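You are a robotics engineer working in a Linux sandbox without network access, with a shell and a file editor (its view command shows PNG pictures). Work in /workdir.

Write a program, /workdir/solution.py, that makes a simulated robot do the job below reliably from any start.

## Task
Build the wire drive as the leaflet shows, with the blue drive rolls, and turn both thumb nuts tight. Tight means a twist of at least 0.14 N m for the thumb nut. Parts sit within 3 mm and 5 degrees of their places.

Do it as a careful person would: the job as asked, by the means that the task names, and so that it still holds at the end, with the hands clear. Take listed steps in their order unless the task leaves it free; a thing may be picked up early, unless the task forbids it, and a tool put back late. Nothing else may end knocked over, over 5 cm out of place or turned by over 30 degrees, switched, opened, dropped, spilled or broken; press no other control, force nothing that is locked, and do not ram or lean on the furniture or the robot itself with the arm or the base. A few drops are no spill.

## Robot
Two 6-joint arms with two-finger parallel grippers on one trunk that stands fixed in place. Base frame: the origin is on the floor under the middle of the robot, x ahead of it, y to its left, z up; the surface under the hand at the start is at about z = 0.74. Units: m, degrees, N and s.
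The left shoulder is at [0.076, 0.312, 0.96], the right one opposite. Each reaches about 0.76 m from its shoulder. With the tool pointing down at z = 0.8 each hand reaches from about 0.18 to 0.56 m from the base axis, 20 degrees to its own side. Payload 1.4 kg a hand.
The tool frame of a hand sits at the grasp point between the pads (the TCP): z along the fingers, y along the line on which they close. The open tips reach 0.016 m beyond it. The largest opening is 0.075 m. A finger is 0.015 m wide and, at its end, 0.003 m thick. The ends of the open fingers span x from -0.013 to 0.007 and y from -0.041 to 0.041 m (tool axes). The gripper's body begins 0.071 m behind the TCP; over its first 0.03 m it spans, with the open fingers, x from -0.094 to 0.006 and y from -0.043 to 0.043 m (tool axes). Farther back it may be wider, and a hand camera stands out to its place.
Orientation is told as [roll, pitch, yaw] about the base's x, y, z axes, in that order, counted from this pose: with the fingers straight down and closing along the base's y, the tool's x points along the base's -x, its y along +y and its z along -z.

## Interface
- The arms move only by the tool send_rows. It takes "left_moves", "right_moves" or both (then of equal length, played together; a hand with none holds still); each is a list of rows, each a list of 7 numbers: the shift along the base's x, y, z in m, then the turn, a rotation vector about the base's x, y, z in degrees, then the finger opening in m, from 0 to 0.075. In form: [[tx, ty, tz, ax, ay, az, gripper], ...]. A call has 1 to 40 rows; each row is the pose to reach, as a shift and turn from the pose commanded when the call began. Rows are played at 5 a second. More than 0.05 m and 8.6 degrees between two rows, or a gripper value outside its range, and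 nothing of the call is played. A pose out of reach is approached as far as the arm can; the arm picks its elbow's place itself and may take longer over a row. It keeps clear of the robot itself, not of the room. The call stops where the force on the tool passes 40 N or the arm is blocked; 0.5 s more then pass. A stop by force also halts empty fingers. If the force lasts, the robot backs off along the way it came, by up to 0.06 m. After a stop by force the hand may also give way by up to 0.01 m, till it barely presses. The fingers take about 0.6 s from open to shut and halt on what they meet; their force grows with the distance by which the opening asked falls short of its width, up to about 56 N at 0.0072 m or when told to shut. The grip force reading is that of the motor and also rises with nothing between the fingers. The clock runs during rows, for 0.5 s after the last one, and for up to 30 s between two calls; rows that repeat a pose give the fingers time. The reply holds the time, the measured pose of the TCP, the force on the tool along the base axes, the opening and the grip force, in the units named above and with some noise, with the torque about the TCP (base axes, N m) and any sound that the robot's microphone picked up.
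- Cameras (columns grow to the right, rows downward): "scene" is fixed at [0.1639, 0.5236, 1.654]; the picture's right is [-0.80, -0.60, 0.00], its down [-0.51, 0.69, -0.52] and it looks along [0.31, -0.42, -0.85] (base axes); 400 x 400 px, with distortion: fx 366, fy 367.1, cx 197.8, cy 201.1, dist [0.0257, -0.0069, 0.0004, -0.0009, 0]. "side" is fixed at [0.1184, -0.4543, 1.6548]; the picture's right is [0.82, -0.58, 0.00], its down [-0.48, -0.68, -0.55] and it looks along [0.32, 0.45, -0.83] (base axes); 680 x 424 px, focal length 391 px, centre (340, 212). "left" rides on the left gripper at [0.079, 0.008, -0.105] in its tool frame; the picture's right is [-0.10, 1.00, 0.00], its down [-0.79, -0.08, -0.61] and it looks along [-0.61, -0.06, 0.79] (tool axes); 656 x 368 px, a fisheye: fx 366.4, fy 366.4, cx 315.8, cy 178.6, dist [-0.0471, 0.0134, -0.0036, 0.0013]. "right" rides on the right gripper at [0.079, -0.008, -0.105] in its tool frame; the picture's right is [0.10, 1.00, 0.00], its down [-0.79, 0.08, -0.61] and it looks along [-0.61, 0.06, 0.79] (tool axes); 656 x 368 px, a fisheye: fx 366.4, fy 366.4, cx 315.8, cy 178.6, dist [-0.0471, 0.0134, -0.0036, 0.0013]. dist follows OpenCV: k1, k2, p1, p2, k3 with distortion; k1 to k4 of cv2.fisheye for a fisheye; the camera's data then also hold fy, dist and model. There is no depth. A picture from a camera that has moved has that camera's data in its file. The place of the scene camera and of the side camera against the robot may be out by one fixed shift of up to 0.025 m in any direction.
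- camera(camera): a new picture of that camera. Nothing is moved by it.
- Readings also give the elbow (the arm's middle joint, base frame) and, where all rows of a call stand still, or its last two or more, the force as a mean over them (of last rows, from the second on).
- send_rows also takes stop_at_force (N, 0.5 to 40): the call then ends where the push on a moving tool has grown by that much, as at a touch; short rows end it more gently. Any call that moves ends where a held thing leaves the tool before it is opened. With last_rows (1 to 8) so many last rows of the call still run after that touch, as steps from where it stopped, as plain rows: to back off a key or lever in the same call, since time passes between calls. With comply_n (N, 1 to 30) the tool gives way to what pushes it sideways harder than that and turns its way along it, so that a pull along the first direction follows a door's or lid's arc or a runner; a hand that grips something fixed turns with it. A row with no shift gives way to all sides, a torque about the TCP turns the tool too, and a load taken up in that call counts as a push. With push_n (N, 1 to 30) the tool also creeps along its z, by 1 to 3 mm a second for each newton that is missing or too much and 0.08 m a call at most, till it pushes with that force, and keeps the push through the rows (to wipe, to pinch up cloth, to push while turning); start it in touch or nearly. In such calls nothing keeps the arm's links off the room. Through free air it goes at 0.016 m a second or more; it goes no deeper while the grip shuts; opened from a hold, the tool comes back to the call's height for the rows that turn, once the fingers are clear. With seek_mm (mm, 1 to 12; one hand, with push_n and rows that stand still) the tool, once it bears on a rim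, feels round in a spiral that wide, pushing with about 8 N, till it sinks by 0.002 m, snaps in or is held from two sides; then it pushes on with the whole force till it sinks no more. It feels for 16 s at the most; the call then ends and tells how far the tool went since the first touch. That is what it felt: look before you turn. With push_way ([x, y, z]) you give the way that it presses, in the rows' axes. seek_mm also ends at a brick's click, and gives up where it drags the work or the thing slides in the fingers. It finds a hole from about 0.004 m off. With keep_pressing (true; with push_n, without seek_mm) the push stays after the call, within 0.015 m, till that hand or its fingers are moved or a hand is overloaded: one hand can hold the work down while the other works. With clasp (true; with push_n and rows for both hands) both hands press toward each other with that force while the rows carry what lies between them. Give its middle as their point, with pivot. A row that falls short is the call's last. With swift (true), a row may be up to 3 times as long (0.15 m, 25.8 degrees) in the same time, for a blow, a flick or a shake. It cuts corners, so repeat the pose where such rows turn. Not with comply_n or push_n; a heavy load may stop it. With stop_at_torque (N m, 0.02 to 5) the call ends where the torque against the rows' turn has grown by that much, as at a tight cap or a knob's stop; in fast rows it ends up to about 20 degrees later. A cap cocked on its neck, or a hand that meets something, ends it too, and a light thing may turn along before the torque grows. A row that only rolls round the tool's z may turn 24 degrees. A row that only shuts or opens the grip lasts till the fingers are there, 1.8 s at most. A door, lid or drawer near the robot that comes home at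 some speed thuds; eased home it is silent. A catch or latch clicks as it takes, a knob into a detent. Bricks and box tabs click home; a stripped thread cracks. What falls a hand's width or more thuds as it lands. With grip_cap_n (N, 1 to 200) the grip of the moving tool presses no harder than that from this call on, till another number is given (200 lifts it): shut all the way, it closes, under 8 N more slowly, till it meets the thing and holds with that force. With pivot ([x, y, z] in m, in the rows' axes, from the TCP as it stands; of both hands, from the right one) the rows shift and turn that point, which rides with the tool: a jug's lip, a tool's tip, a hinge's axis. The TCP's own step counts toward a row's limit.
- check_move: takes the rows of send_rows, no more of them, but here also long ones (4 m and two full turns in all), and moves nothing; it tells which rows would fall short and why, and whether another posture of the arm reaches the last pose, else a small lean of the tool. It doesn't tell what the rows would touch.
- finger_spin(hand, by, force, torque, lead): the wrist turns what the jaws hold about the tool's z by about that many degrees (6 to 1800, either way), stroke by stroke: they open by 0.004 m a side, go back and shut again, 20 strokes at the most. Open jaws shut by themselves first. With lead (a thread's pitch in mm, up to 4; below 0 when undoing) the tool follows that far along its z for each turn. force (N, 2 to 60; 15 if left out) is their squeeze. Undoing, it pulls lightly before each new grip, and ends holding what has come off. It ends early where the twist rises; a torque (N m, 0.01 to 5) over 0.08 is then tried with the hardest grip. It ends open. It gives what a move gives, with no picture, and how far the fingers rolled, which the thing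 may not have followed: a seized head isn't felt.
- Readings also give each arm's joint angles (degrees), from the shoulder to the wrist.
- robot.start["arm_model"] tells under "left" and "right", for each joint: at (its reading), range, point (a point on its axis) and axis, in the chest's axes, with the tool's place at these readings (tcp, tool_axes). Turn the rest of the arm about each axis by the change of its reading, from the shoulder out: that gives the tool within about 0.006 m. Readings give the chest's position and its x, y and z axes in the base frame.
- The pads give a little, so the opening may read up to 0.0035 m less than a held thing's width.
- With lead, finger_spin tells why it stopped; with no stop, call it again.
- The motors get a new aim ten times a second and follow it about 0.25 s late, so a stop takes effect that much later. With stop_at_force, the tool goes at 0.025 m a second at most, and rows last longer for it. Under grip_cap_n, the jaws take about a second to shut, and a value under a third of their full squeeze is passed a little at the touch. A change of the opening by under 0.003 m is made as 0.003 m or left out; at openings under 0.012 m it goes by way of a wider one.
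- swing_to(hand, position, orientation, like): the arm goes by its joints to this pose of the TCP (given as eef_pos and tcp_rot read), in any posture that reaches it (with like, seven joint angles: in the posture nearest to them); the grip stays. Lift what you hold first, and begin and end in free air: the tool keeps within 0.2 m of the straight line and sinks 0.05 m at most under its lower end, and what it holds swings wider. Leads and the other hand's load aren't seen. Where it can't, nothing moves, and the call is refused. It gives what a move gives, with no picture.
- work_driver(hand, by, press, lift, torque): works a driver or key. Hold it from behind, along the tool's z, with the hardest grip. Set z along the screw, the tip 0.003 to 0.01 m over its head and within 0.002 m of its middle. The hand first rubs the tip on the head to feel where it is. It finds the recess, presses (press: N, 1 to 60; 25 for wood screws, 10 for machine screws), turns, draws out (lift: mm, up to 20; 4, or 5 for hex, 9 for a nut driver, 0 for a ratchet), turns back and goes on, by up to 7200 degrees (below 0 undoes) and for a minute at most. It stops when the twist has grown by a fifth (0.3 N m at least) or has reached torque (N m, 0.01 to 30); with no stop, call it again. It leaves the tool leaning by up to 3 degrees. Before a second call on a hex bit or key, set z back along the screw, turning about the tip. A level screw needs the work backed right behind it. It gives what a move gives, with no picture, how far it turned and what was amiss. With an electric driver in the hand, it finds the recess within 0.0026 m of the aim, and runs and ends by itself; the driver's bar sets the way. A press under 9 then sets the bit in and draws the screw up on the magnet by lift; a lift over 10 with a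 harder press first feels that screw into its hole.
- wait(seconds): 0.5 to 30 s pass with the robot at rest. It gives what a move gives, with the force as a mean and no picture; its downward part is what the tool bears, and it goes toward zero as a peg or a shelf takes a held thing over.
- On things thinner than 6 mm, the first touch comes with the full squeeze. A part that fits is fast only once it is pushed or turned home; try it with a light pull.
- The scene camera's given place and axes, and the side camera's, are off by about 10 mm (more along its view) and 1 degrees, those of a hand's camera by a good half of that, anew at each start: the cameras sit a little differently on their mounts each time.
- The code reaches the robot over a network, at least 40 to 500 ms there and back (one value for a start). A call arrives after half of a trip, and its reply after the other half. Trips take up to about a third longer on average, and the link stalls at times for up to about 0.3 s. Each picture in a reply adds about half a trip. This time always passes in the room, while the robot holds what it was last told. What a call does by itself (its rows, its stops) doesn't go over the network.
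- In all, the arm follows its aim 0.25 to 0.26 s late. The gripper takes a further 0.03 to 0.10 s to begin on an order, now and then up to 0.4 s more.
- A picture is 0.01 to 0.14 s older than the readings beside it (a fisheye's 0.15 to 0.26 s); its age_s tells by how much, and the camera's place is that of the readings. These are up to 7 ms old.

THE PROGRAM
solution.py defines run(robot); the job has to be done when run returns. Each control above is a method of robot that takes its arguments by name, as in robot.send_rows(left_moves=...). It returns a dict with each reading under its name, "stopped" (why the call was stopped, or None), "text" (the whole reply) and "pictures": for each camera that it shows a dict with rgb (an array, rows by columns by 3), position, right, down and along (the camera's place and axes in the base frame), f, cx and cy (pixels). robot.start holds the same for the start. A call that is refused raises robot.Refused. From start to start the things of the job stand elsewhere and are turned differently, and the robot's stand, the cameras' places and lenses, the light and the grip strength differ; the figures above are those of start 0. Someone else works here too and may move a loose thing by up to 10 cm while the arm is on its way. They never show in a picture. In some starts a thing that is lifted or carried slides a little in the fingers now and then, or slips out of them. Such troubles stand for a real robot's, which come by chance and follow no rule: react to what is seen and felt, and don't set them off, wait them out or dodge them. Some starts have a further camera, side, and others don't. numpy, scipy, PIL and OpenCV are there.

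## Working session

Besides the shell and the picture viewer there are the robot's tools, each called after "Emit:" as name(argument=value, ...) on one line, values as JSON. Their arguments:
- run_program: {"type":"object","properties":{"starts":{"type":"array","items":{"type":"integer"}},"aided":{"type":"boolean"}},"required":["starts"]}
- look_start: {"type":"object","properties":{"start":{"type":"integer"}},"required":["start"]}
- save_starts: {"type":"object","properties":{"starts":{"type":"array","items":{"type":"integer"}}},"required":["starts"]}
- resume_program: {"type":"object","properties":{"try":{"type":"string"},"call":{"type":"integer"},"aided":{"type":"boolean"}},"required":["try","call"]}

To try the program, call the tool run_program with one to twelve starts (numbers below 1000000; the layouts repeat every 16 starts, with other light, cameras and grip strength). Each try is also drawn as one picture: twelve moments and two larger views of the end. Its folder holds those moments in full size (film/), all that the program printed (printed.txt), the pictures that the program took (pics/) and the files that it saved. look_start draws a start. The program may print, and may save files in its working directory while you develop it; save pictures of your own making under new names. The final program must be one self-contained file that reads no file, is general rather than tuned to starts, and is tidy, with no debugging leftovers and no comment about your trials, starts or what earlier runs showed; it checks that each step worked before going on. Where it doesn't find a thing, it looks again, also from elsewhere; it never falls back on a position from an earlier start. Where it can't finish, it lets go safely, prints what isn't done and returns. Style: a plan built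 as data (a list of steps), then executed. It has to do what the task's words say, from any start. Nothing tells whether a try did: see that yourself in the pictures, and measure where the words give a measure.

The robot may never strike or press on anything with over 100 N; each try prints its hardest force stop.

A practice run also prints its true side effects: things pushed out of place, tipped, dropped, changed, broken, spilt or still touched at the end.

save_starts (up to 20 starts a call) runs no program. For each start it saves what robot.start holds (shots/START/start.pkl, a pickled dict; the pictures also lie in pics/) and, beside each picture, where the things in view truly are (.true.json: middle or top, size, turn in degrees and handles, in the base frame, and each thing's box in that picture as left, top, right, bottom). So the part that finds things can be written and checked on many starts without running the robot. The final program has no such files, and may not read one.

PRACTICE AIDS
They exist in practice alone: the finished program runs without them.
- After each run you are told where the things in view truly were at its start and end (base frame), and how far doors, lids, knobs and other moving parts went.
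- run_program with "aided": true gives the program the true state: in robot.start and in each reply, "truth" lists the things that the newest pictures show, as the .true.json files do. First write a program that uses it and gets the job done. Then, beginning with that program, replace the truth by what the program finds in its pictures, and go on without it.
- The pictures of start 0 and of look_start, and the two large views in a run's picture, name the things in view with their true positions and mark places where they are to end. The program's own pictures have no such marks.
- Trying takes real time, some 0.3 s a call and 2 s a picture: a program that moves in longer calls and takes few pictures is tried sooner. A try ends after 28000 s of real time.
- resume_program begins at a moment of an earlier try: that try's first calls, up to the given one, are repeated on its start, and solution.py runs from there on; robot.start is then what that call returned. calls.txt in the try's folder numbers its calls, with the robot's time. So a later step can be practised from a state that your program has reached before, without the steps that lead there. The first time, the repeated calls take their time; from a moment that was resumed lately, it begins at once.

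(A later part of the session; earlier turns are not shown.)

View /workdir/v/a.png

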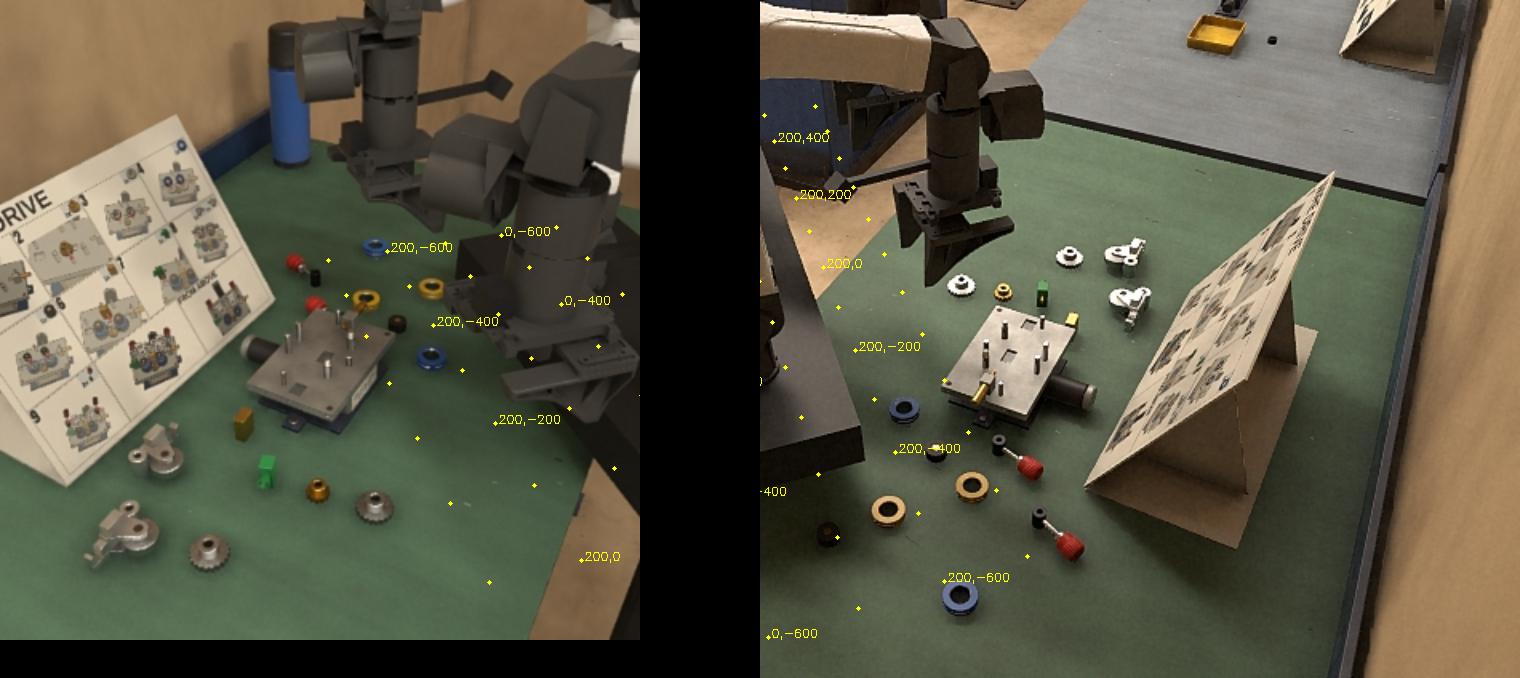

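```bash
cd /workdir; wc -l src/*.py dev/*.py; cat src/a_math.py src/b_shape.py src/c_hand.py
```

```text
    89 src/a_math.py
   126 src/b_shape.py
    45 src/c_hand.py
   116 src/c_parts.py
    52 src/d_kinds.py
   204 src/d_view.py
    63 src/e_chain.py
   163 src/f_arm.py
   179 src/g_find.py
   113 src/h_bench.py
   233 src/j_job.py
    31 dev/ba0.py
    11 dev/crop.py
    11 dev/data.py
    23 dev/ex.py
    47 dev/geo.py
    33 dev/kin.py
    74 dev/lib.py
    37 dev/m_arm.py
    35 dev/m_fing.py
    53 dev/m_parts.py
    33 dev/m_plate.py
    13 dev/mont.py
    21 dev/r5.py
    18 dev/t_cal.py
    21 dev/t_cal2.py
     6 dev/t_cal3.py
    31 dev/t_cal4.py
    27 dev/t_col.py
    11 dev/t_det.py
    10 dev/t_leaf.py
    10 dev/t_mount.py
    50 dev/t_plan.py
    61 dev/x1.py
    63 dev/x2.py
    59 dev/x3.py
  2172 total
import functools
import itertools
import math

import cv2
import numpy as np
from scipy.spatial import ConvexHull


# ---------------------------------------------------------------- poses (4 x 4, millimetres)

DOWN = np.diag([-1.0, 1.0, -1.0, 1.0])
inv = np.linalg.inv
norm = np.linalg.norm


def unit(v):
    return np.asarray(v, float) / norm(v)


def wrap(degrees, period=360.0):
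    return (degrees + period / 2) % period - period / 2


def rot(vector):
    return cv2.Rodrigues(np.asarray(vector, float).reshape(3, 1))[0]


def rotvec(matrix):
    r = matrix[:3, :3]
    v = np.array([r[2, 1] - r[1, 2], r[0, 2] - r[2, 0], r[1, 0] - r[0, 1]]) / 2
    sine, cosine = norm(v), (np.trace(r) - 1) / 2
    if sine < 1e-9:
        return v if cosine > 0 else cv2.Rodrigues(np.ascontiguousarray(r))[0].ravel()
    return v * math.atan2(sine, cosine) / sine


def pose(place=(0, 0, 0), axes=None):
    t = np.eye(4)
    t[:3, 3] = place
    if axes is not None:
        t[:3, :3] = axes[:3, :3]
    return t


def shift(x=0.0, y=0.0, z=0.0):
    return pose((x, y, z))


def turn(axis, degrees):
    return pose(axes=rot(np.eye(3)["xyz".index(axis)] * math.radians(degrees)))


def twist(v):
    """The pose for a shift v[:3] and a rotation vector v[3:]."""
    return pose(v[:3], rot(v[3:]))


def untwist(t):
    return np.r_[t[:3, 3], rotvec(t)]


def apply(t, points):
    return np.asarray(points, float) @ t[:3, :3].T + t[:3, 3]


def heading(t):
    return math.degrees(math.atan2(t[1, 0] - t[0, 1], t[0, 0] + t[1, 1]))


def lean(t):
    return math.degrees(math.acos(min(1.0, max(-1.0, t[2, 2]))))


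def angle(t):
    return math.degrees(norm(rotvec(t)))


def upright(t):
    return pose(t[:3, 3], turn("z", heading(t)))


def between(a, b, share):
    return pose(a[:3, 3] + share * (b[:3, 3] - a[:3, 3]),
                rot(share * rotvec(b @ inv(a))) @ a[:3, :3])


def cross(a, b):
    return a[..., [1, 2, 0]] * b[..., [2, 0, 1]] - a[..., [2, 0, 1]] * b[..., [1, 2, 0]]


# ---------------------------------------------------------------- shapes made of simple solids

ALONG = {"z": np.eye(4), "x": turn("y", 90), "y": turn("x", -90)}


class Shape:
    """Cylinders and convex blocks, with the edges that a camera can see on them."""

    def __init__(self, step=1.5):
        self.step = step
        self.curves, self.barrels, self.cylinders, self.blocks, self.skin = [], [], [], [], []
        self.points = self.tangents = self.planes = None

    def line(self, a, b):
        a, b = np.asarray(a, float), np.asarray(b, float)
        n = max(2, round(norm(b - a) / self.step + 0.013))
        share = (np.arange(n)[:, None] + 0.5) / n
        self.curves.append((a + share * (b - a), np.tile(unit(b - a), (n, 1))))

    def loop(self, corners):
        for a, b in zip(corners, np.roll(corners, 1, axis=0)):
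            self.line(a, b)

    def ring(self, centre, radius, axis="z"):
        n = max(12, round(2 * math.pi * radius / self.step))
        a = np.arange(n) * 2 * math.pi / n
        frame = pose(centre, ALONG[axis])
        self.curves.append((apply(frame, np.c_[radius * np.cos(a), radius * np.sin(a), 0 * a]),
                            np.c_[-np.sin(a), np.cos(a), 0 * a] @ frame[:3, :3].T))

    def cylinder(self, foot, radius, length, axis="z", rims=(0, 1), sides=True):
        frame = pose(foot, ALONG[axis])
        self.cylinders.append((frame, radius, length))
        for end in rims:
            self.ring(apply(frame, (0, 0, end * length)), radius, axis)
        if sides:
            self.barrels.append((frame, radius, length))
        a, h = np.meshgrid(np.linspace(0, 2 * math.pi, max(8, int(radius * 2.5)), endpoint=False),
                           np.linspace(0, length, max(2, int(length / 3) + 1)))
        rim = np.c_[radius * np.cos(a).ravel(), radius * np.sin(a).ravel(), h.ravel()]
        self.skin += [apply(frame, rim * (k, k, 1)) for k in (1, 0.5)]

    def block(self, corners):
        corners = np.asarray(corners, float)
        planes = np.unique(ConvexHull(corners).equations.round(5), axis=0)
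        self.blocks.append((planes, corners))

    def prism(self, outline, low, high, rims=(0, 1), sides=True):
        levels = [np.c_[outline, np.full(len(outline), float(z))] for z in (low, high)]
        self.block(np.vstack(levels))
        for end in rims:
            self.loop(levels[end])
        for a, b in zip(*levels) if sides else ():
            self.line(a, b)
        for level in levels:
            for a, b in zip(level, np.roll(level, 1, axis=0)):
                self.skin.append(np.linspace(a, b, max(2, int(norm(b - a) / 3))))

    def box(self, xs, ys, zs, **options):
        self.prism(rectangle(xs, ys), *zs, **options)

    def done(self):
        self.points, self.tangents = (np.vstack(c) for c in zip(*self.curves))
        self.skin = np.vstack(self.skin) if self.skin else self.points
        everything = np.vstack([self.points, self.skin] + [c for _, c in self.blocks])
        self.centre = (everything.min(0) + everything.max(0)) / 2
        self.radius = norm(everything - self.centre, axis=1).max()
        return self

    def edges(self, eye):
        """Points and tangents of the fixed edges and of the barrels' outlines as seen from eye."""
        points, tangents = [self.points], [self.tangents]
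        for frame, radius, length in self.barrels:
            e = (eye - frame[:3, 3]) @ frame[:3, :3]
            spread = math.acos(min(1.0, radius / max(math.hypot(e[0], e[1]), 1e-6)))
            n = max(2, round(length / self.step + 0.013))
            for a in math.atan2(e[1], e[0]) + np.array([-spread, spread]):
                foot = apply(frame, (radius * math.cos(a), radius * math.sin(a), 0))
                points.append(foot + np.outer((np.arange(n) + 0.5) * length / n, frame[:3, 2]))
                tangents.append(np.tile(frame[:3, 2], (n, 1)))
        return np.vstack(points), np.vstack(tangents)

    def hides(self, eye, points, grow=-0.15):
        """Which of the points lie behind a solid, seen from eye."""
        way = points - eye
        reach = norm(way, axis=1)
        way = way / reach[:, None]
        along = way @ (self.centre - eye)
        near = (norm(self.centre - eye) ** 2 - along ** 2 < (self.radius + 3) ** 2) & (along - self.radius < reach)
        hidden = np.zeros(len(points), bool)
        if not near.any():
            return hidden
        way, reach = way[near], reach[near] - 0.3
        hit = np.zeros(len(way), bool)
        for frame, radius, length in self.cylinders:
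            e, d = (eye - frame[:3, 3]) @ frame[:3, :3], way @ frame[:3, :3] + 1e-9
            a, b = d[:, 0] ** 2 + d[:, 1] ** 2, d[:, 0] * e[0] + d[:, 1] * e[1]
            square = b * b - a * (e[0] ** 2 + e[1] ** 2 - (radius + grow) ** 2)
            root = np.sqrt(np.maximum(square, 0))
            low, high = (-grow - e[2]) / d[:, 2], (length + grow - e[2]) / d[:, 2]
            enter = np.maximum(np.maximum((-b - root) / a, np.minimum(low, high)), 0)
            hit |= enter < np.minimum(np.minimum((root - b) / a, np.maximum(low, high)), reach)
        for planes, _ in self.blocks:
            slope = way @ planes[:, :3].T + 1e-9
            meets = (grow - planes[:, :3] @ eye - planes[:, 3]) / slope
            enter = np.where(slope < 0, meets, 0).max(1)
            hit |= enter < np.minimum(np.where(slope > 0, meets, 1e9).min(1), reach)
        hidden[near] = hit
        return hidden

    def distance(self, points):
        """About how far each point lies outside the solids (below 0 inside)."""
        least = np.full(len(points), 1e3)
        for frame, radius, length in self.cylinders:
            p = (points - frame[:3, 3]) @ frame[:3, :3]
            out, over = np.hypot(p[:, 0], p[:, 1]) - radius, np.abs(p[:, 2] - length / 2) - length / 2
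            least = np.minimum(least, np.where((out > 0) & (over > 0), np.hypot(out, over), np.maximum(out, over)))
        for planes, _ in self.blocks:
            least = np.minimum(least, (points @ planes[:, :3].T + planes[:, 3]).max(1))
        return least


def rectangle(xs, ys):
    return np.array([(xs[0], ys[0]), (xs[1], ys[0]), (xs[1], ys[1]), (xs[0], ys[1])], float)


# ---------------------------------------------------------------- the hand, in its tool frame

TIP = 18.3
FINGER = {16.0: (-0.8, 2.7), -9.6: (0.7, 7.3), -26.0: (1.7, 14.1), -33.0: (2.1, 17.0),
          -40.0: (2.5, 19.9), -48.0: (3.0, 23.3), -62.0: (3.8, 23.3)}
FINGER_BLOCKS = (((7, 16.0), (-3, 16.0), (7, -9.6), (-28.6, -9.6)),
                 ((7, -9.6), (-28.6, -9.6), (-45, -26.0), (7, -48.0), (-45, -48.0), (7, -62.0), (-45, -62.0)),
                 ((-45, -26.0), (-75, -33.0), (-94, -40.0), (-94, -62.0), (-45, -62.0)))


@functools.lru_cache(maxsize=64)
def hand_shape(opening):
    """Both fingers at this opening, and the gripper's body."""
    s = Shape(1.0)
    for side in (-1, 1):
        def corner(x, z, outer):
            return x, side * (opening / 2 + FINGER[z][outer]), z

        for block in FINGER_BLOCKS:
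            s.block([corner(x, z, outer) for x, z in block for outer in (0, 1)])
        path = [corner(7, z, outer) for z, outer in ((-48.0, 0), (16.0, 0), (16.0, 1), (-9.6, 1), (-48.0, 1), (-62.0, 1))]
        for a, b in list(zip(path, path[1:])) + [(corner(-3, 16.0, 0), end) for end in (corner(7, 16.0, 0), corner(-45, -26.0, 0))]:
            s.line(a, b)
    s.box((-94, 7), (-opening / 2 - 23, opening / 2 + 23), (-72, -62), rims=(), sides=False)
    s.box((-94, 7), (-45, 45), (-101, -66), rims=(), sides=False)
    s.cylinder((-44, 0, -200), 31, 100, rims=(), sides=False)
    return s.done()


@functools.lru_cache(maxsize=64)
def hand_cloud(opening):
    """Points on the hand's surface, close together at the fingertips, for collision checks."""
    points = []
    heights = sorted(FINGER)
    for z in np.r_[TIP, 16:-12:-2.5, -14:-63:-6]:
        far = np.interp(z, (-40, -33, -26, 16), (-94, -75, -45, -3))
        xs = np.linspace(far, 7, max(4, min(9, int((7 - far) / 3.5))))
        for outer in (0, 1):
            y = opening / 2 + np.interp(z, heights, [FINGER[h][outer] for h in heights])
            points += [(x, side * y, z) for x in xs for side in (-1, 1)]
    points += [(x, y, z) for x in np.linspace(-94, 7, 8) for y in np.linspace(-45, 45, 7) for z in (-64, -101)]
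    points += [(79 + x, y, -105 + z) for x in (-16, 16) for y in (-24, 0, 24) for z in (-16, 16)]
    return np.array(points)
```

```bash
cd /workdir; cat src/c_parts.py src/d_kinds.py src/d_view.py
```

```text
# ---------------------------------------------------------------- the wire drive
# The plate's frame: x along the wire from inlet to outlet, y towards the motor, z up from its top face.
# A part's frame has its origin in its foot, under its bore where it has one, and lies like the plate's when fitted.

TABLE = -50.0
SMALL_PIN = (0.0, -33.5)
STUDS = ((-31.0, -20.2), (31.0, -20.2))
ARM_PINS = ((-14.0, 46.2), (14.0, 46.2))
SIDE_PINS = ((-69.9, 19.2), (69.9, 19.2))
MIDDLE_POCKET, INLET_POCKET = (0.0, 0.0), (-68.9, 0.0)


def plate_shape():
    s = Shape(2.0)
    s.box((-87.9, 87.9), (-57.9, 61.9), (-11.4, 0))
    s.cylinder((*SMALL_PIN, 0), 3.9, 14.5)
    for side, stud, arm_pin, side_pin in zip((-1, 1), STUDS, ARM_PINS, SIDE_PINS):
        s.ring((side * 79.9, -49.7, 0), 3.85)
        s.cylinder((*stud, 0), 4.95, 20)
        s.cylinder((*stud, 20), 3.65, 8.1, rims=(1,))
        s.cylinder((*arm_pin, 0), 3.9, 28.9)
        s.cylinder((*side_pin, 0), 2.9, 21)
    for (x, y), (a, b) in ((MIDDLE_POCKET, (12.4, 7.35)), (INLET_POCKET, (10.3, 8.35))):
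        s.loop(np.c_[rectangle((x - a, x + a), (y - b, y + b)), np.zeros(4)])
    s.box((60.1, 77.4), (-7.45, 7.45), (0, 21.8))
    s.cylinder((77.4, 0, 14.4), 5.25, 32.1, "x")
    s.cylinder((48, 0, 14.4), 2.1, 12.1, "x")
    s.cylinder((0, 43, -28.8), 16.4, 78.2, "y", rims=(1,))
    s.box((-36.8, 36.8), (-47.6, 43), (-44.7, -11.4), rims=(), sides=False)
    s.box((-69.9, 69.9), (-57.5, 60), (TABLE, -44.7), rims=(1,), sides=False)
    s.box((-98, 98), (-11, 11), (TABLE, -42), rims=(), sides=False)
    return s.done()


def gear_shape(teeth, tip, root, hub, bore, height):
    s = Shape(0.9)
    a = (np.arange(teeth)[:, None] + (-0.39, -0.12, 0.12, 0.39)).ravel() * 2 * math.pi / teeth
    r = np.tile((root, tip, tip, root), teeth)
    s.loop(np.c_[r * np.cos(a), r * np.sin(a), np.full(len(a), 8.3)])
    s.cylinder((0, 0, 0), root + 0.5, 8.2, rims=(), sides=False)
    s.cylinder((0, 0, 8.3), hub, height - 8.3, rims=(1,))
    s.ring((0, 0, height), bore)
    return s.done()


def roll_shape():
    s = Shape(1.2)
    s.cylinder((0, 0, 0.3), 19.95, 11.3)
    s.ring((0, 0, 11.6), 11.35)
    for z in (4.85, 7.15):
        s.ring((0, 0, z), 19.95)
    return s.done()


def nut_shape():
    s = Shape(0.9)
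    s.cylinder((0, 0, 0.3), 13.1, 14.5)
    s.ring((0, 0, 14.8), 4.5)
    return s.done()


def middle_guide_shape():
    s = Shape(1.2)
    s.box((-11.85, 11.85), (-6.87, 6.87), (0.2, 33.8))
    return s.done()


def inlet_guide_shape():
    s = Shape(1.2)
    s.box((-9.78, 9.78), (-7.72, 7.72), (0.1, 33.9))
    s.cylinder((9.78, 0, 20.8), 1.7, 10.9, "x", rims=(1,))
    s.cylinder((-22, 0, 20.8), 4.5, 12.2, "x", rims=(1,), sides=False)
    s.cylinder((-22, 0, 20.8), 7.25, 3, "x", rims=(0,), sides=False)
    return s.done()


def arm_shape(side):
    """A pressure arm whose fork points to that side."""
    s = Shape(1.2)
    flip = np.array([side, 1])
    cheek = np.array([(10.2, 5.4), (6.6, -25.9), (9.4, -34.1), (14.6, -36.7), (22.4, -36.0), (42.2, -3.4), (42.2, 5.4)])
    s.cylinder((0, 0, 0), 10.6, 27.4, rims=(1,))
    s.ring((0, 0, 27.4), 4.2)
    s.prism(rectangle((15.9, 39.6), (-8.1, 3.7)) * flip, 27.9, 42)
    s.cylinder((side * 16.7, -26, 8.2), 20, 11)
    s.ring((side * 16.7, -26, 27.9), 4.9)
    s.prism(cheek * flip, 22.5, 27.9, rims=(1,), sides=False)
    s.prism(cheek * flip, 0, 4.7, rims=(), sides=False)
    for z in (4.7, 22.5):
        s.line((*cheek[4] * flip, z), (*cheek[5] * flip, z))
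    s.prism(rectangle((10.2, 42.2), (-4.5, 5.4)) * flip, 0, 22.5, rims=(), sides=False)
    s.prism(rectangle((42.2, 66), (-4.5, 5.6)) * flip, 0, 7.4)
    for prong in ((42.2, 51.9), (60.2, 66)):
        s.prism(rectangle(prong, (-4.5, 5.6)) * flip, 7.4, 21.3, rims=(1,))
    return s.done()


def tensioner_shape():
    s = Shape(1.2)
    s.cylinder((0, 0, 0.3), 8.1, 23.3)
    s.ring((0, 0, 23.6), 3.35)
    s.cylinder((0, 7, 12), 2.2, 28, "y", rims=())
    s.cylinder((0, 35, 12), 6.3, 5.5, "y")
    s.cylinder((0, 40.5, 12), 11.55, 22.8, "y")
    return s.done()


def leaflet_shape():
    """The sheet leans back from the x axis, on a flat foot."""
    s = Shape(8.0)
    sheet = np.array([(-210, 0, 0), (210, 0, 0), (210, 134, 265), (-210, 134, 265)], float)
    s.loop(sheet)
    s.block(np.vstack([sheet, [(-210, 193, 0), (210, 193, 0)]]))
    return s.done()


MAT, BLUE, GREEN, RED, YELLOW, BRASS, STEEL, BLACK, OTHER, HIDDEN = range(10)


class Kind:
    """A kind of part and how it is taken: about an upright through hold, with the fingertips down to one of the floors.

    widths maps the directions of closing that are allowed (degrees from the part's y) to the width between the pads.
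    """

    def __init__(self, name, count, shape, colours, floors, widths, hold=(0, 0), period=360):
        self.name, self.count, self.shape, self.colours = name, count, shape, colours
        self.floors, self.widths, self.hold, self.period = floors, widths, hold, period
        self.height = shape.skin[:, 2].max()
        self.round, self.flat = period < 90, len(widths) <= 4
        self.worth = np.zeros(HIDDEN + 1, np.float32)
        self.worth[[MAT, *colours]] = [-1, 1] + [0.6] * (len(colours) - 1)


def all_round(width):
    return dict.fromkeys(range(0, 360, 15), width)


def four_ways(thickness, length):
    return {0: thickness, 90: length, 180: thickness, 270: length}


PLATE, LEAFLET = plate_shape(), leaflet_shape()
SMALL_GEAR = Kind("small gear", 1, gear_shape(12, 13.45, 11.95, 8.96, 4.03, 18), (BRASS, YELLOW, BLACK), (9.8,), all_round(18), period=30)
LARGE_GEAR = Kind("large gear", 2, gear_shape(20, 20.9, 19.15, 10.67, 5.07, 20), (STEEL, BLACK), (10.2,), all_round(21.3), period=18)
BLUE_ROLL = Kind("blue drive roll", 2, roll_shape(), (BLUE, STEEL, BLACK), (2.0,), all_round(40), period=0)
YELLOW_ROLL = Kind("yellow drive roll", 2, BLUE_ROLL.shape, (YELLOW, BRASS, STEEL, BLACK), (2.0,), all_round(40), period=0)
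NUT = Kind("thumb nut", 2, nut_shape(), (BLACK, STEEL, BRASS), (3.5,), all_round(26), period=0)
MIDDLE_GUIDE = Kind("middle guide", 1, middle_guide_shape(), (BRASS, YELLOW), (20.0, 25.0), four_ways(13.8, 23.7), period=180)
INLET_GUIDE = Kind("inlet guide", 1, inlet_guide_shape(), (GREEN, BRASS), (20.0, 25.0), {0: 15.5, 180: 15.5})
LEFT_ARM = Kind("left pressure arm", 1, arm_shape(-1), (STEEL, BLACK), (30.0, 33.5), four_ways(11.8, 23.7), (-27.7, -2.2))
RIGHT_ARM = Kind("right pressure arm", 1, arm_shape(1), (STEEL, BLACK), (30.0, 33.5), four_ways(11.8, 23.7), (27.7, -2.2))
TENSIONER = Kind("tensioner", 2, tensioner_shape(), (RED, BLACK, STEEL), (11.0, 15.7), all_round(16.2))
KINDS = (SMALL_GEAR, LARGE_GEAR, BLUE_ROLL, YELLOW_ROLL, NUT, MIDDLE_GUIDE, INLET_GUIDE, LEFT_ARM, RIGHT_ARM, TENSIONER)


class Thing:
    def __init__(self, kind, place, score=1.0):
        self.kind, self.place, self.score = kind, place, score

    @property
    def middle(self):
        return apply(self.place, self.kind.shape.centre)

    def covers(self, point):
        return self.kind.shape.distance(apply(inv(self.place), [(*point[:2], self.middle[2])]))[0] < 6


# ---------------------------------------------------------------- pictures and fitting shapes to them

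class View:
    """One picture with its lens; frame is the camera's pose in the base frame."""

    def __init__(self, picture):
        self.rgb = np.asarray(picture["rgb"])[:, :, :3]
        self.size = np.array(self.rgb.shape[1::-1])
        self.focal = np.array([picture["f"], picture.get("fy") or picture["f"]], float)
        self.middle = np.array([picture["cx"], picture["cy"]], float) - 0.5
        self.fisheye = picture.get("model") == "fisheye"
        given = picture.get("dist")
        self.dist = np.zeros(5) if given is None else np.asarray(given, float)
        u, _, v = np.linalg.svd(np.array([picture[k] for k in ("right", "down", "along")], float).T)
        self.given = pose(np.asarray(picture["position"], float) * 1000, u @ v)
        self.frame = self.given
        self.covers = []
        self.tints = self._tensor = self._maps = None

    def pixels(self, points):
        """Pixels of points given in the camera's own frame."""
        d = self.dist
        if self.fisheye:
            r = np.hypot(points[..., 0], points[..., 1]) + 1e-9
            t = np.arctan2(r, points[..., 2])
            s = t * t
            flat = points[..., :2] * (t * (1 + s * (d[0] + s * (d[1] + s * (d[2] + s * d[3])))) / r)[..., None]
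        else:
            flat = points[..., :2] / np.maximum(points[..., 2:], 1e-6)
            s = np.minimum((flat ** 2).sum(-1, keepdims=True), 2.0)
            flat = flat * (1 + s * (d[0] + s * (d[1] + s * d[4])))
        return flat * self.focal + self.middle

    def project(self, points):
        return self.pixels(apply(inv(self.frame), points))

    def rays(self, pixels):
        """Directions in the base frame."""
        d = self.dist
        flat = (np.asarray(pixels, float) - self.middle) / self.focal
        bent = norm(flat, axis=-1, keepdims=True) + 1e-9
        t = bent
        for _ in range(6):
            s = t * t
            t = bent / (1 + s * (d[0] + s * (d[1] + s * (d[2] + s * d[3] if self.fisheye else d[4]))))
        t = t if self.fisheye else np.arctan(t)
        return np.concatenate([flat / bent * np.sin(t), np.cos(t)], -1) @ self.frame[:3, :3].T

    def on_level(self, pixels, z):
        way = self.rays(pixels)
        return self.frame[:3, 3] + way * (z - self.frame[2, 3]) / np.minimum(way[..., 2:], -1e-3)

    def inside(self, pixels, margin=2):
        return np.all((pixels >= margin) & (pixels <= self.size - 1 - margin), axis=-1)

    @property
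    def tensor(self):
        """Squared colour gradients (xx, xy, yy) at twice the picture's size, in units of a faint edge."""
        if self._tensor is None:
            colour = self.rgb.astype(np.float32) * np.float32(110 / np.clip(np.median(self.rgb[..., 1]), 50, 160))
            colour = cv2.transform(colour, np.float32([[0.4, 0.4, 0.2], [0.6, -0.6, 0], [0.3, 0.3, -0.6]]))
            colour = cv2.GaussianBlur(cv2.resize(colour, None, fx=2, fy=2, interpolation=cv2.INTER_CUBIC), (0, 0), 1.0)
            gx, gy = (cv2.Scharr(colour, cv2.CV_32F, *order, scale=1 / 16) for order in ((1, 0), (0, 1)))
            add = np.ones((1, 3), np.float32)
            tensor = cv2.merge([cv2.transform(a * b, add) for a, b in ((gx, gx), (gx, gy), (gy, gy))])
            grain = math.sqrt(np.percentile(tensor[::7, ::7, 0] + tensor[::7, ::7, 2], 35))
            self._tensor = tensor / np.float32((2.0 + 1.5 * grain) ** 2)
        return self._tensor

    def strength(self, pixels, normals):
        """Gradient across the normals, and how purely it runs that way; pixels is (n, m, 2)."""
        t = cv2.remap(self.tensor, (pixels * 2 + 0.5).astype(np.float32), None, cv2.INTER_LINEAR)
        x, y = normals[:, :1], normals[:, 1:]
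        across = np.maximum(t[..., 0] * x * x + 2 * t[..., 1] * x * y + t[..., 2] * y * y, 0)
        return np.sqrt(across), across / (t[..., 0] + t[..., 2] + 1e-6)

    def candidates(self, pixels, normals, reach):
        """Offsets along the normals of the edges within reach, and their weights."""
        offsets = np.arange(-reach - 0.5, reach + 0.6, 0.5)
        s, pure = self.strength(pixels[:, None] + offsets[None, :, None] * normals[:, None], normals)
        a, b, c = s[:, :-2], s[:, 1:-1], s[:, 2:]
        peak = (b > a) & (b >= c)
        fine = 0.25 * (c - a) / np.maximum(2 * b - a - c, 1e-6)
        return offsets[1:-1] + np.where(peak, fine, 0), peak * pure[:, 1:-1] ** 5 * b * b / (1 + b * b)

    @property
    def maps(self):
        """Thinned and blurred edges for each of eight directions, at half size."""
        if self._maps is None:
            t = cv2.resize(self.tensor, tuple(map(int, self.size)), interpolation=cv2.INTER_AREA)
            total = t[..., 0] + t[..., 2] + 1e-6
            self._maps = []
            for a in np.arange(8) * math.pi / 8:
                x, y = math.cos(a), math.sin(a)
                across = t[..., 0] * x * x + 2 * t[..., 1] * x * y + t[..., 2] * y * y
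                pure = (across / total) ** 2
                edge = cv2.dilate(pure ** 2 * pure * across / (3 + across), np.ones((2, 2), np.uint8), anchor=(0, 0))[::2, ::2]
                self._maps.append(cv2.GaussianBlur(edge, (0, 0), 0.9) - 0.7 * cv2.GaussianBlur(edge, (0, 0), 4))
            self._maps = np.array(self._maps)
        return self._maps


def outline(view, shape, place, others=()):
    """The shape's visible edge points: in its own frame, their pixels, the normals there, and pixels per mm."""
    to_camera = inv(view.frame) @ place
    eye = inv(to_camera)[:3, 3]
    points, tangents = shape.edges(eye)
    seen = apply(to_camera, points)
    keep = (seen[:, 2] > 5) & view.inside(view.pixels(seen), 3)
    points, tangents = points[keep], tangents[keep]
    keep = ~shape.hides(eye, points)
    for group, grow in ((others, 0.4), (view.covers, 1.2)):
        for other, where in group:
            if keep.any():
                change = inv(where) @ place
                keep[keep] = ~other.hides(apply(change, eye), apply(change, points[keep]), grow)
    points, tangents = points[keep], tangents[keep]
    seen = apply(to_camera, points)
    pixels = view.pixels(seen)
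    way = view.pixels(seen + 0.1 * tangents @ to_camera[:3, :3].T) - pixels
    length = norm(way, axis=1) + 1e-9
    return points, pixels, np.c_[-way[:, 1], way[:, 0]] / length[:, None], length * 10


def evidence(view, shape, place, others, sigma):
    """Normal equations for a small move of the shape in its own frame; its matched and its whole edge length."""
    points, pixels, normals, scale = outline(view, shape, place, others)
    if len(points) < 4:
        return np.zeros((6, 6)), np.zeros(6), 0.0, 0.0
    offsets, weights = view.candidates(pixels, normals, math.ceil(2.5 * sigma))
    weights = weights * np.exp(-offsets ** 2 / (2 * sigma ** 2))
    total = weights.sum(1)
    miss = (weights * offsets).sum(1) / (total + 1e-9)
    length = np.minimum(scale * shape.step, 5.0)
    trust = total / (total + 0.15) * length / (12 * sigma ** 2)
    to_camera = inv(view.frame) @ place
    seen = apply(to_camera, points)
    slope = np.stack([((view.pixels(seen + 0.01 * to_camera[:3, k]) - pixels) * normals).sum(1) for k in range(3)], 1) * 100
    rows = np.hstack([slope, cross(points, slope)])
    return (rows.T * trust) @ rows, rows.T @ (trust * miss), (weights.max(1) * length).sum(), length.sum()


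class Fit:
    def __init__(self, place, score, length, information):
        self.place, self.score, self.length, self.information = place, score, length, information


def belief(shifts, turns):
    """Information for standard deviations along (mm) and about (degrees) a shape's own axes."""
    return np.diag(np.r_[np.broadcast_to(shifts, 3), np.radians(np.broadcast_to(turns, 3))] ** -2.0)


def fit(views, shape, start, prior, others=(), expected=None, sigmas=(3, 2, 1.4, 1, 0.8, 0.8)):
    """Moves the shape from start until its edges lie on those of the pictures."""
    place, expected = start, start if expected is None else expected
    for sigma in sigmas:
        for _ in range(2):
            left, right, matched, length = map(sum, zip(*(evidence(v, shape, place, others, sigma) for v in views)))
            step = np.linalg.solve(left + prior, right - prior @ untwist(inv(expected) @ place))
            place = place @ twist(step)
            if step @ left @ step < 0.05:
                break
    return Fit(place, matched / max(length, 1e-6), length, left)


def best_slides(view, shape, place, others, reach, count=3):
    """The slides of the shape's picture, within reach pixels, at which its edges match best."""
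    _, pixels, normals, scale = outline(view, shape, place, others)
    if len(pixels) < 8:
        return []
    pick = slice(None, None, max(1, len(pixels) // 300))
    pixels, normals, scale = pixels[pick], normals[pick], np.minimum(scale[pick] * shape.step, 5.0)
    r = int(reach / 2) + 1
    maps = np.pad(view.maps, ((0, 0), (r, r + 1), (r, r + 1)))
    way = np.round(np.arctan2(normals[:, 1], normals[:, 0]) * 8 / math.pi).astype(int) % 8
    total = np.zeros((2 * r + 1, 2 * r + 1), np.float32)
    for k, (u, v), weight in zip(way, np.round((pixels - 0.5) / 2).astype(int), scale / scale.sum()):
        total += maps[k, v:v + 2 * r + 1, u:u + 2 * r + 1] * np.float32(weight)
    rows, columns = np.nonzero(total >= cv2.dilate(total, np.ones((5, 5), np.uint8)))
    order = np.argsort(-total[rows, columns])[:count]
    middle = pixels.mean(0)
    return [(total[rows[i], columns[i]], middle, middle + 2.0 * np.array([columns[i] - r, rows[i] - r])) for i in order]


def swung(view, place, old, new):
    """The place turned about the camera so that what showed at pixel old shows at pixel new."""
    about = pose(view.frame[:3, 3])
    return about @ pose(axes=rot(cross(view.rays(old), view.rays(new)))) @ inv(about) @ place


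def search(view, shape, guesses, reach, prior, others=(), count=3, sigmas=(4, 3, 2, 1.4, 1, 0.8)):
    """The best fit of the shape within reach pixels of any of the guesses."""
    starts = [(score, swung(view, guess, old, new)) for guess in guesses
              for score, old, new in best_slides(view, shape, guess, others, reach, 2)]
    fits = [fit([view], shape, start, prior, others, sigmas=sigmas)
            for _, start in sorted(starts, key=lambda s: -s[0])[:count]]
    return max(fits, key=lambda f: f.score, default=Fit(guesses[0], 0.0, 0.0, np.zeros((6, 6))))


def nearer(view, place, share):
    eye = view.frame[:3, 3]
    return pose(eye + share * (place[:3, 3] - eye), place)
```

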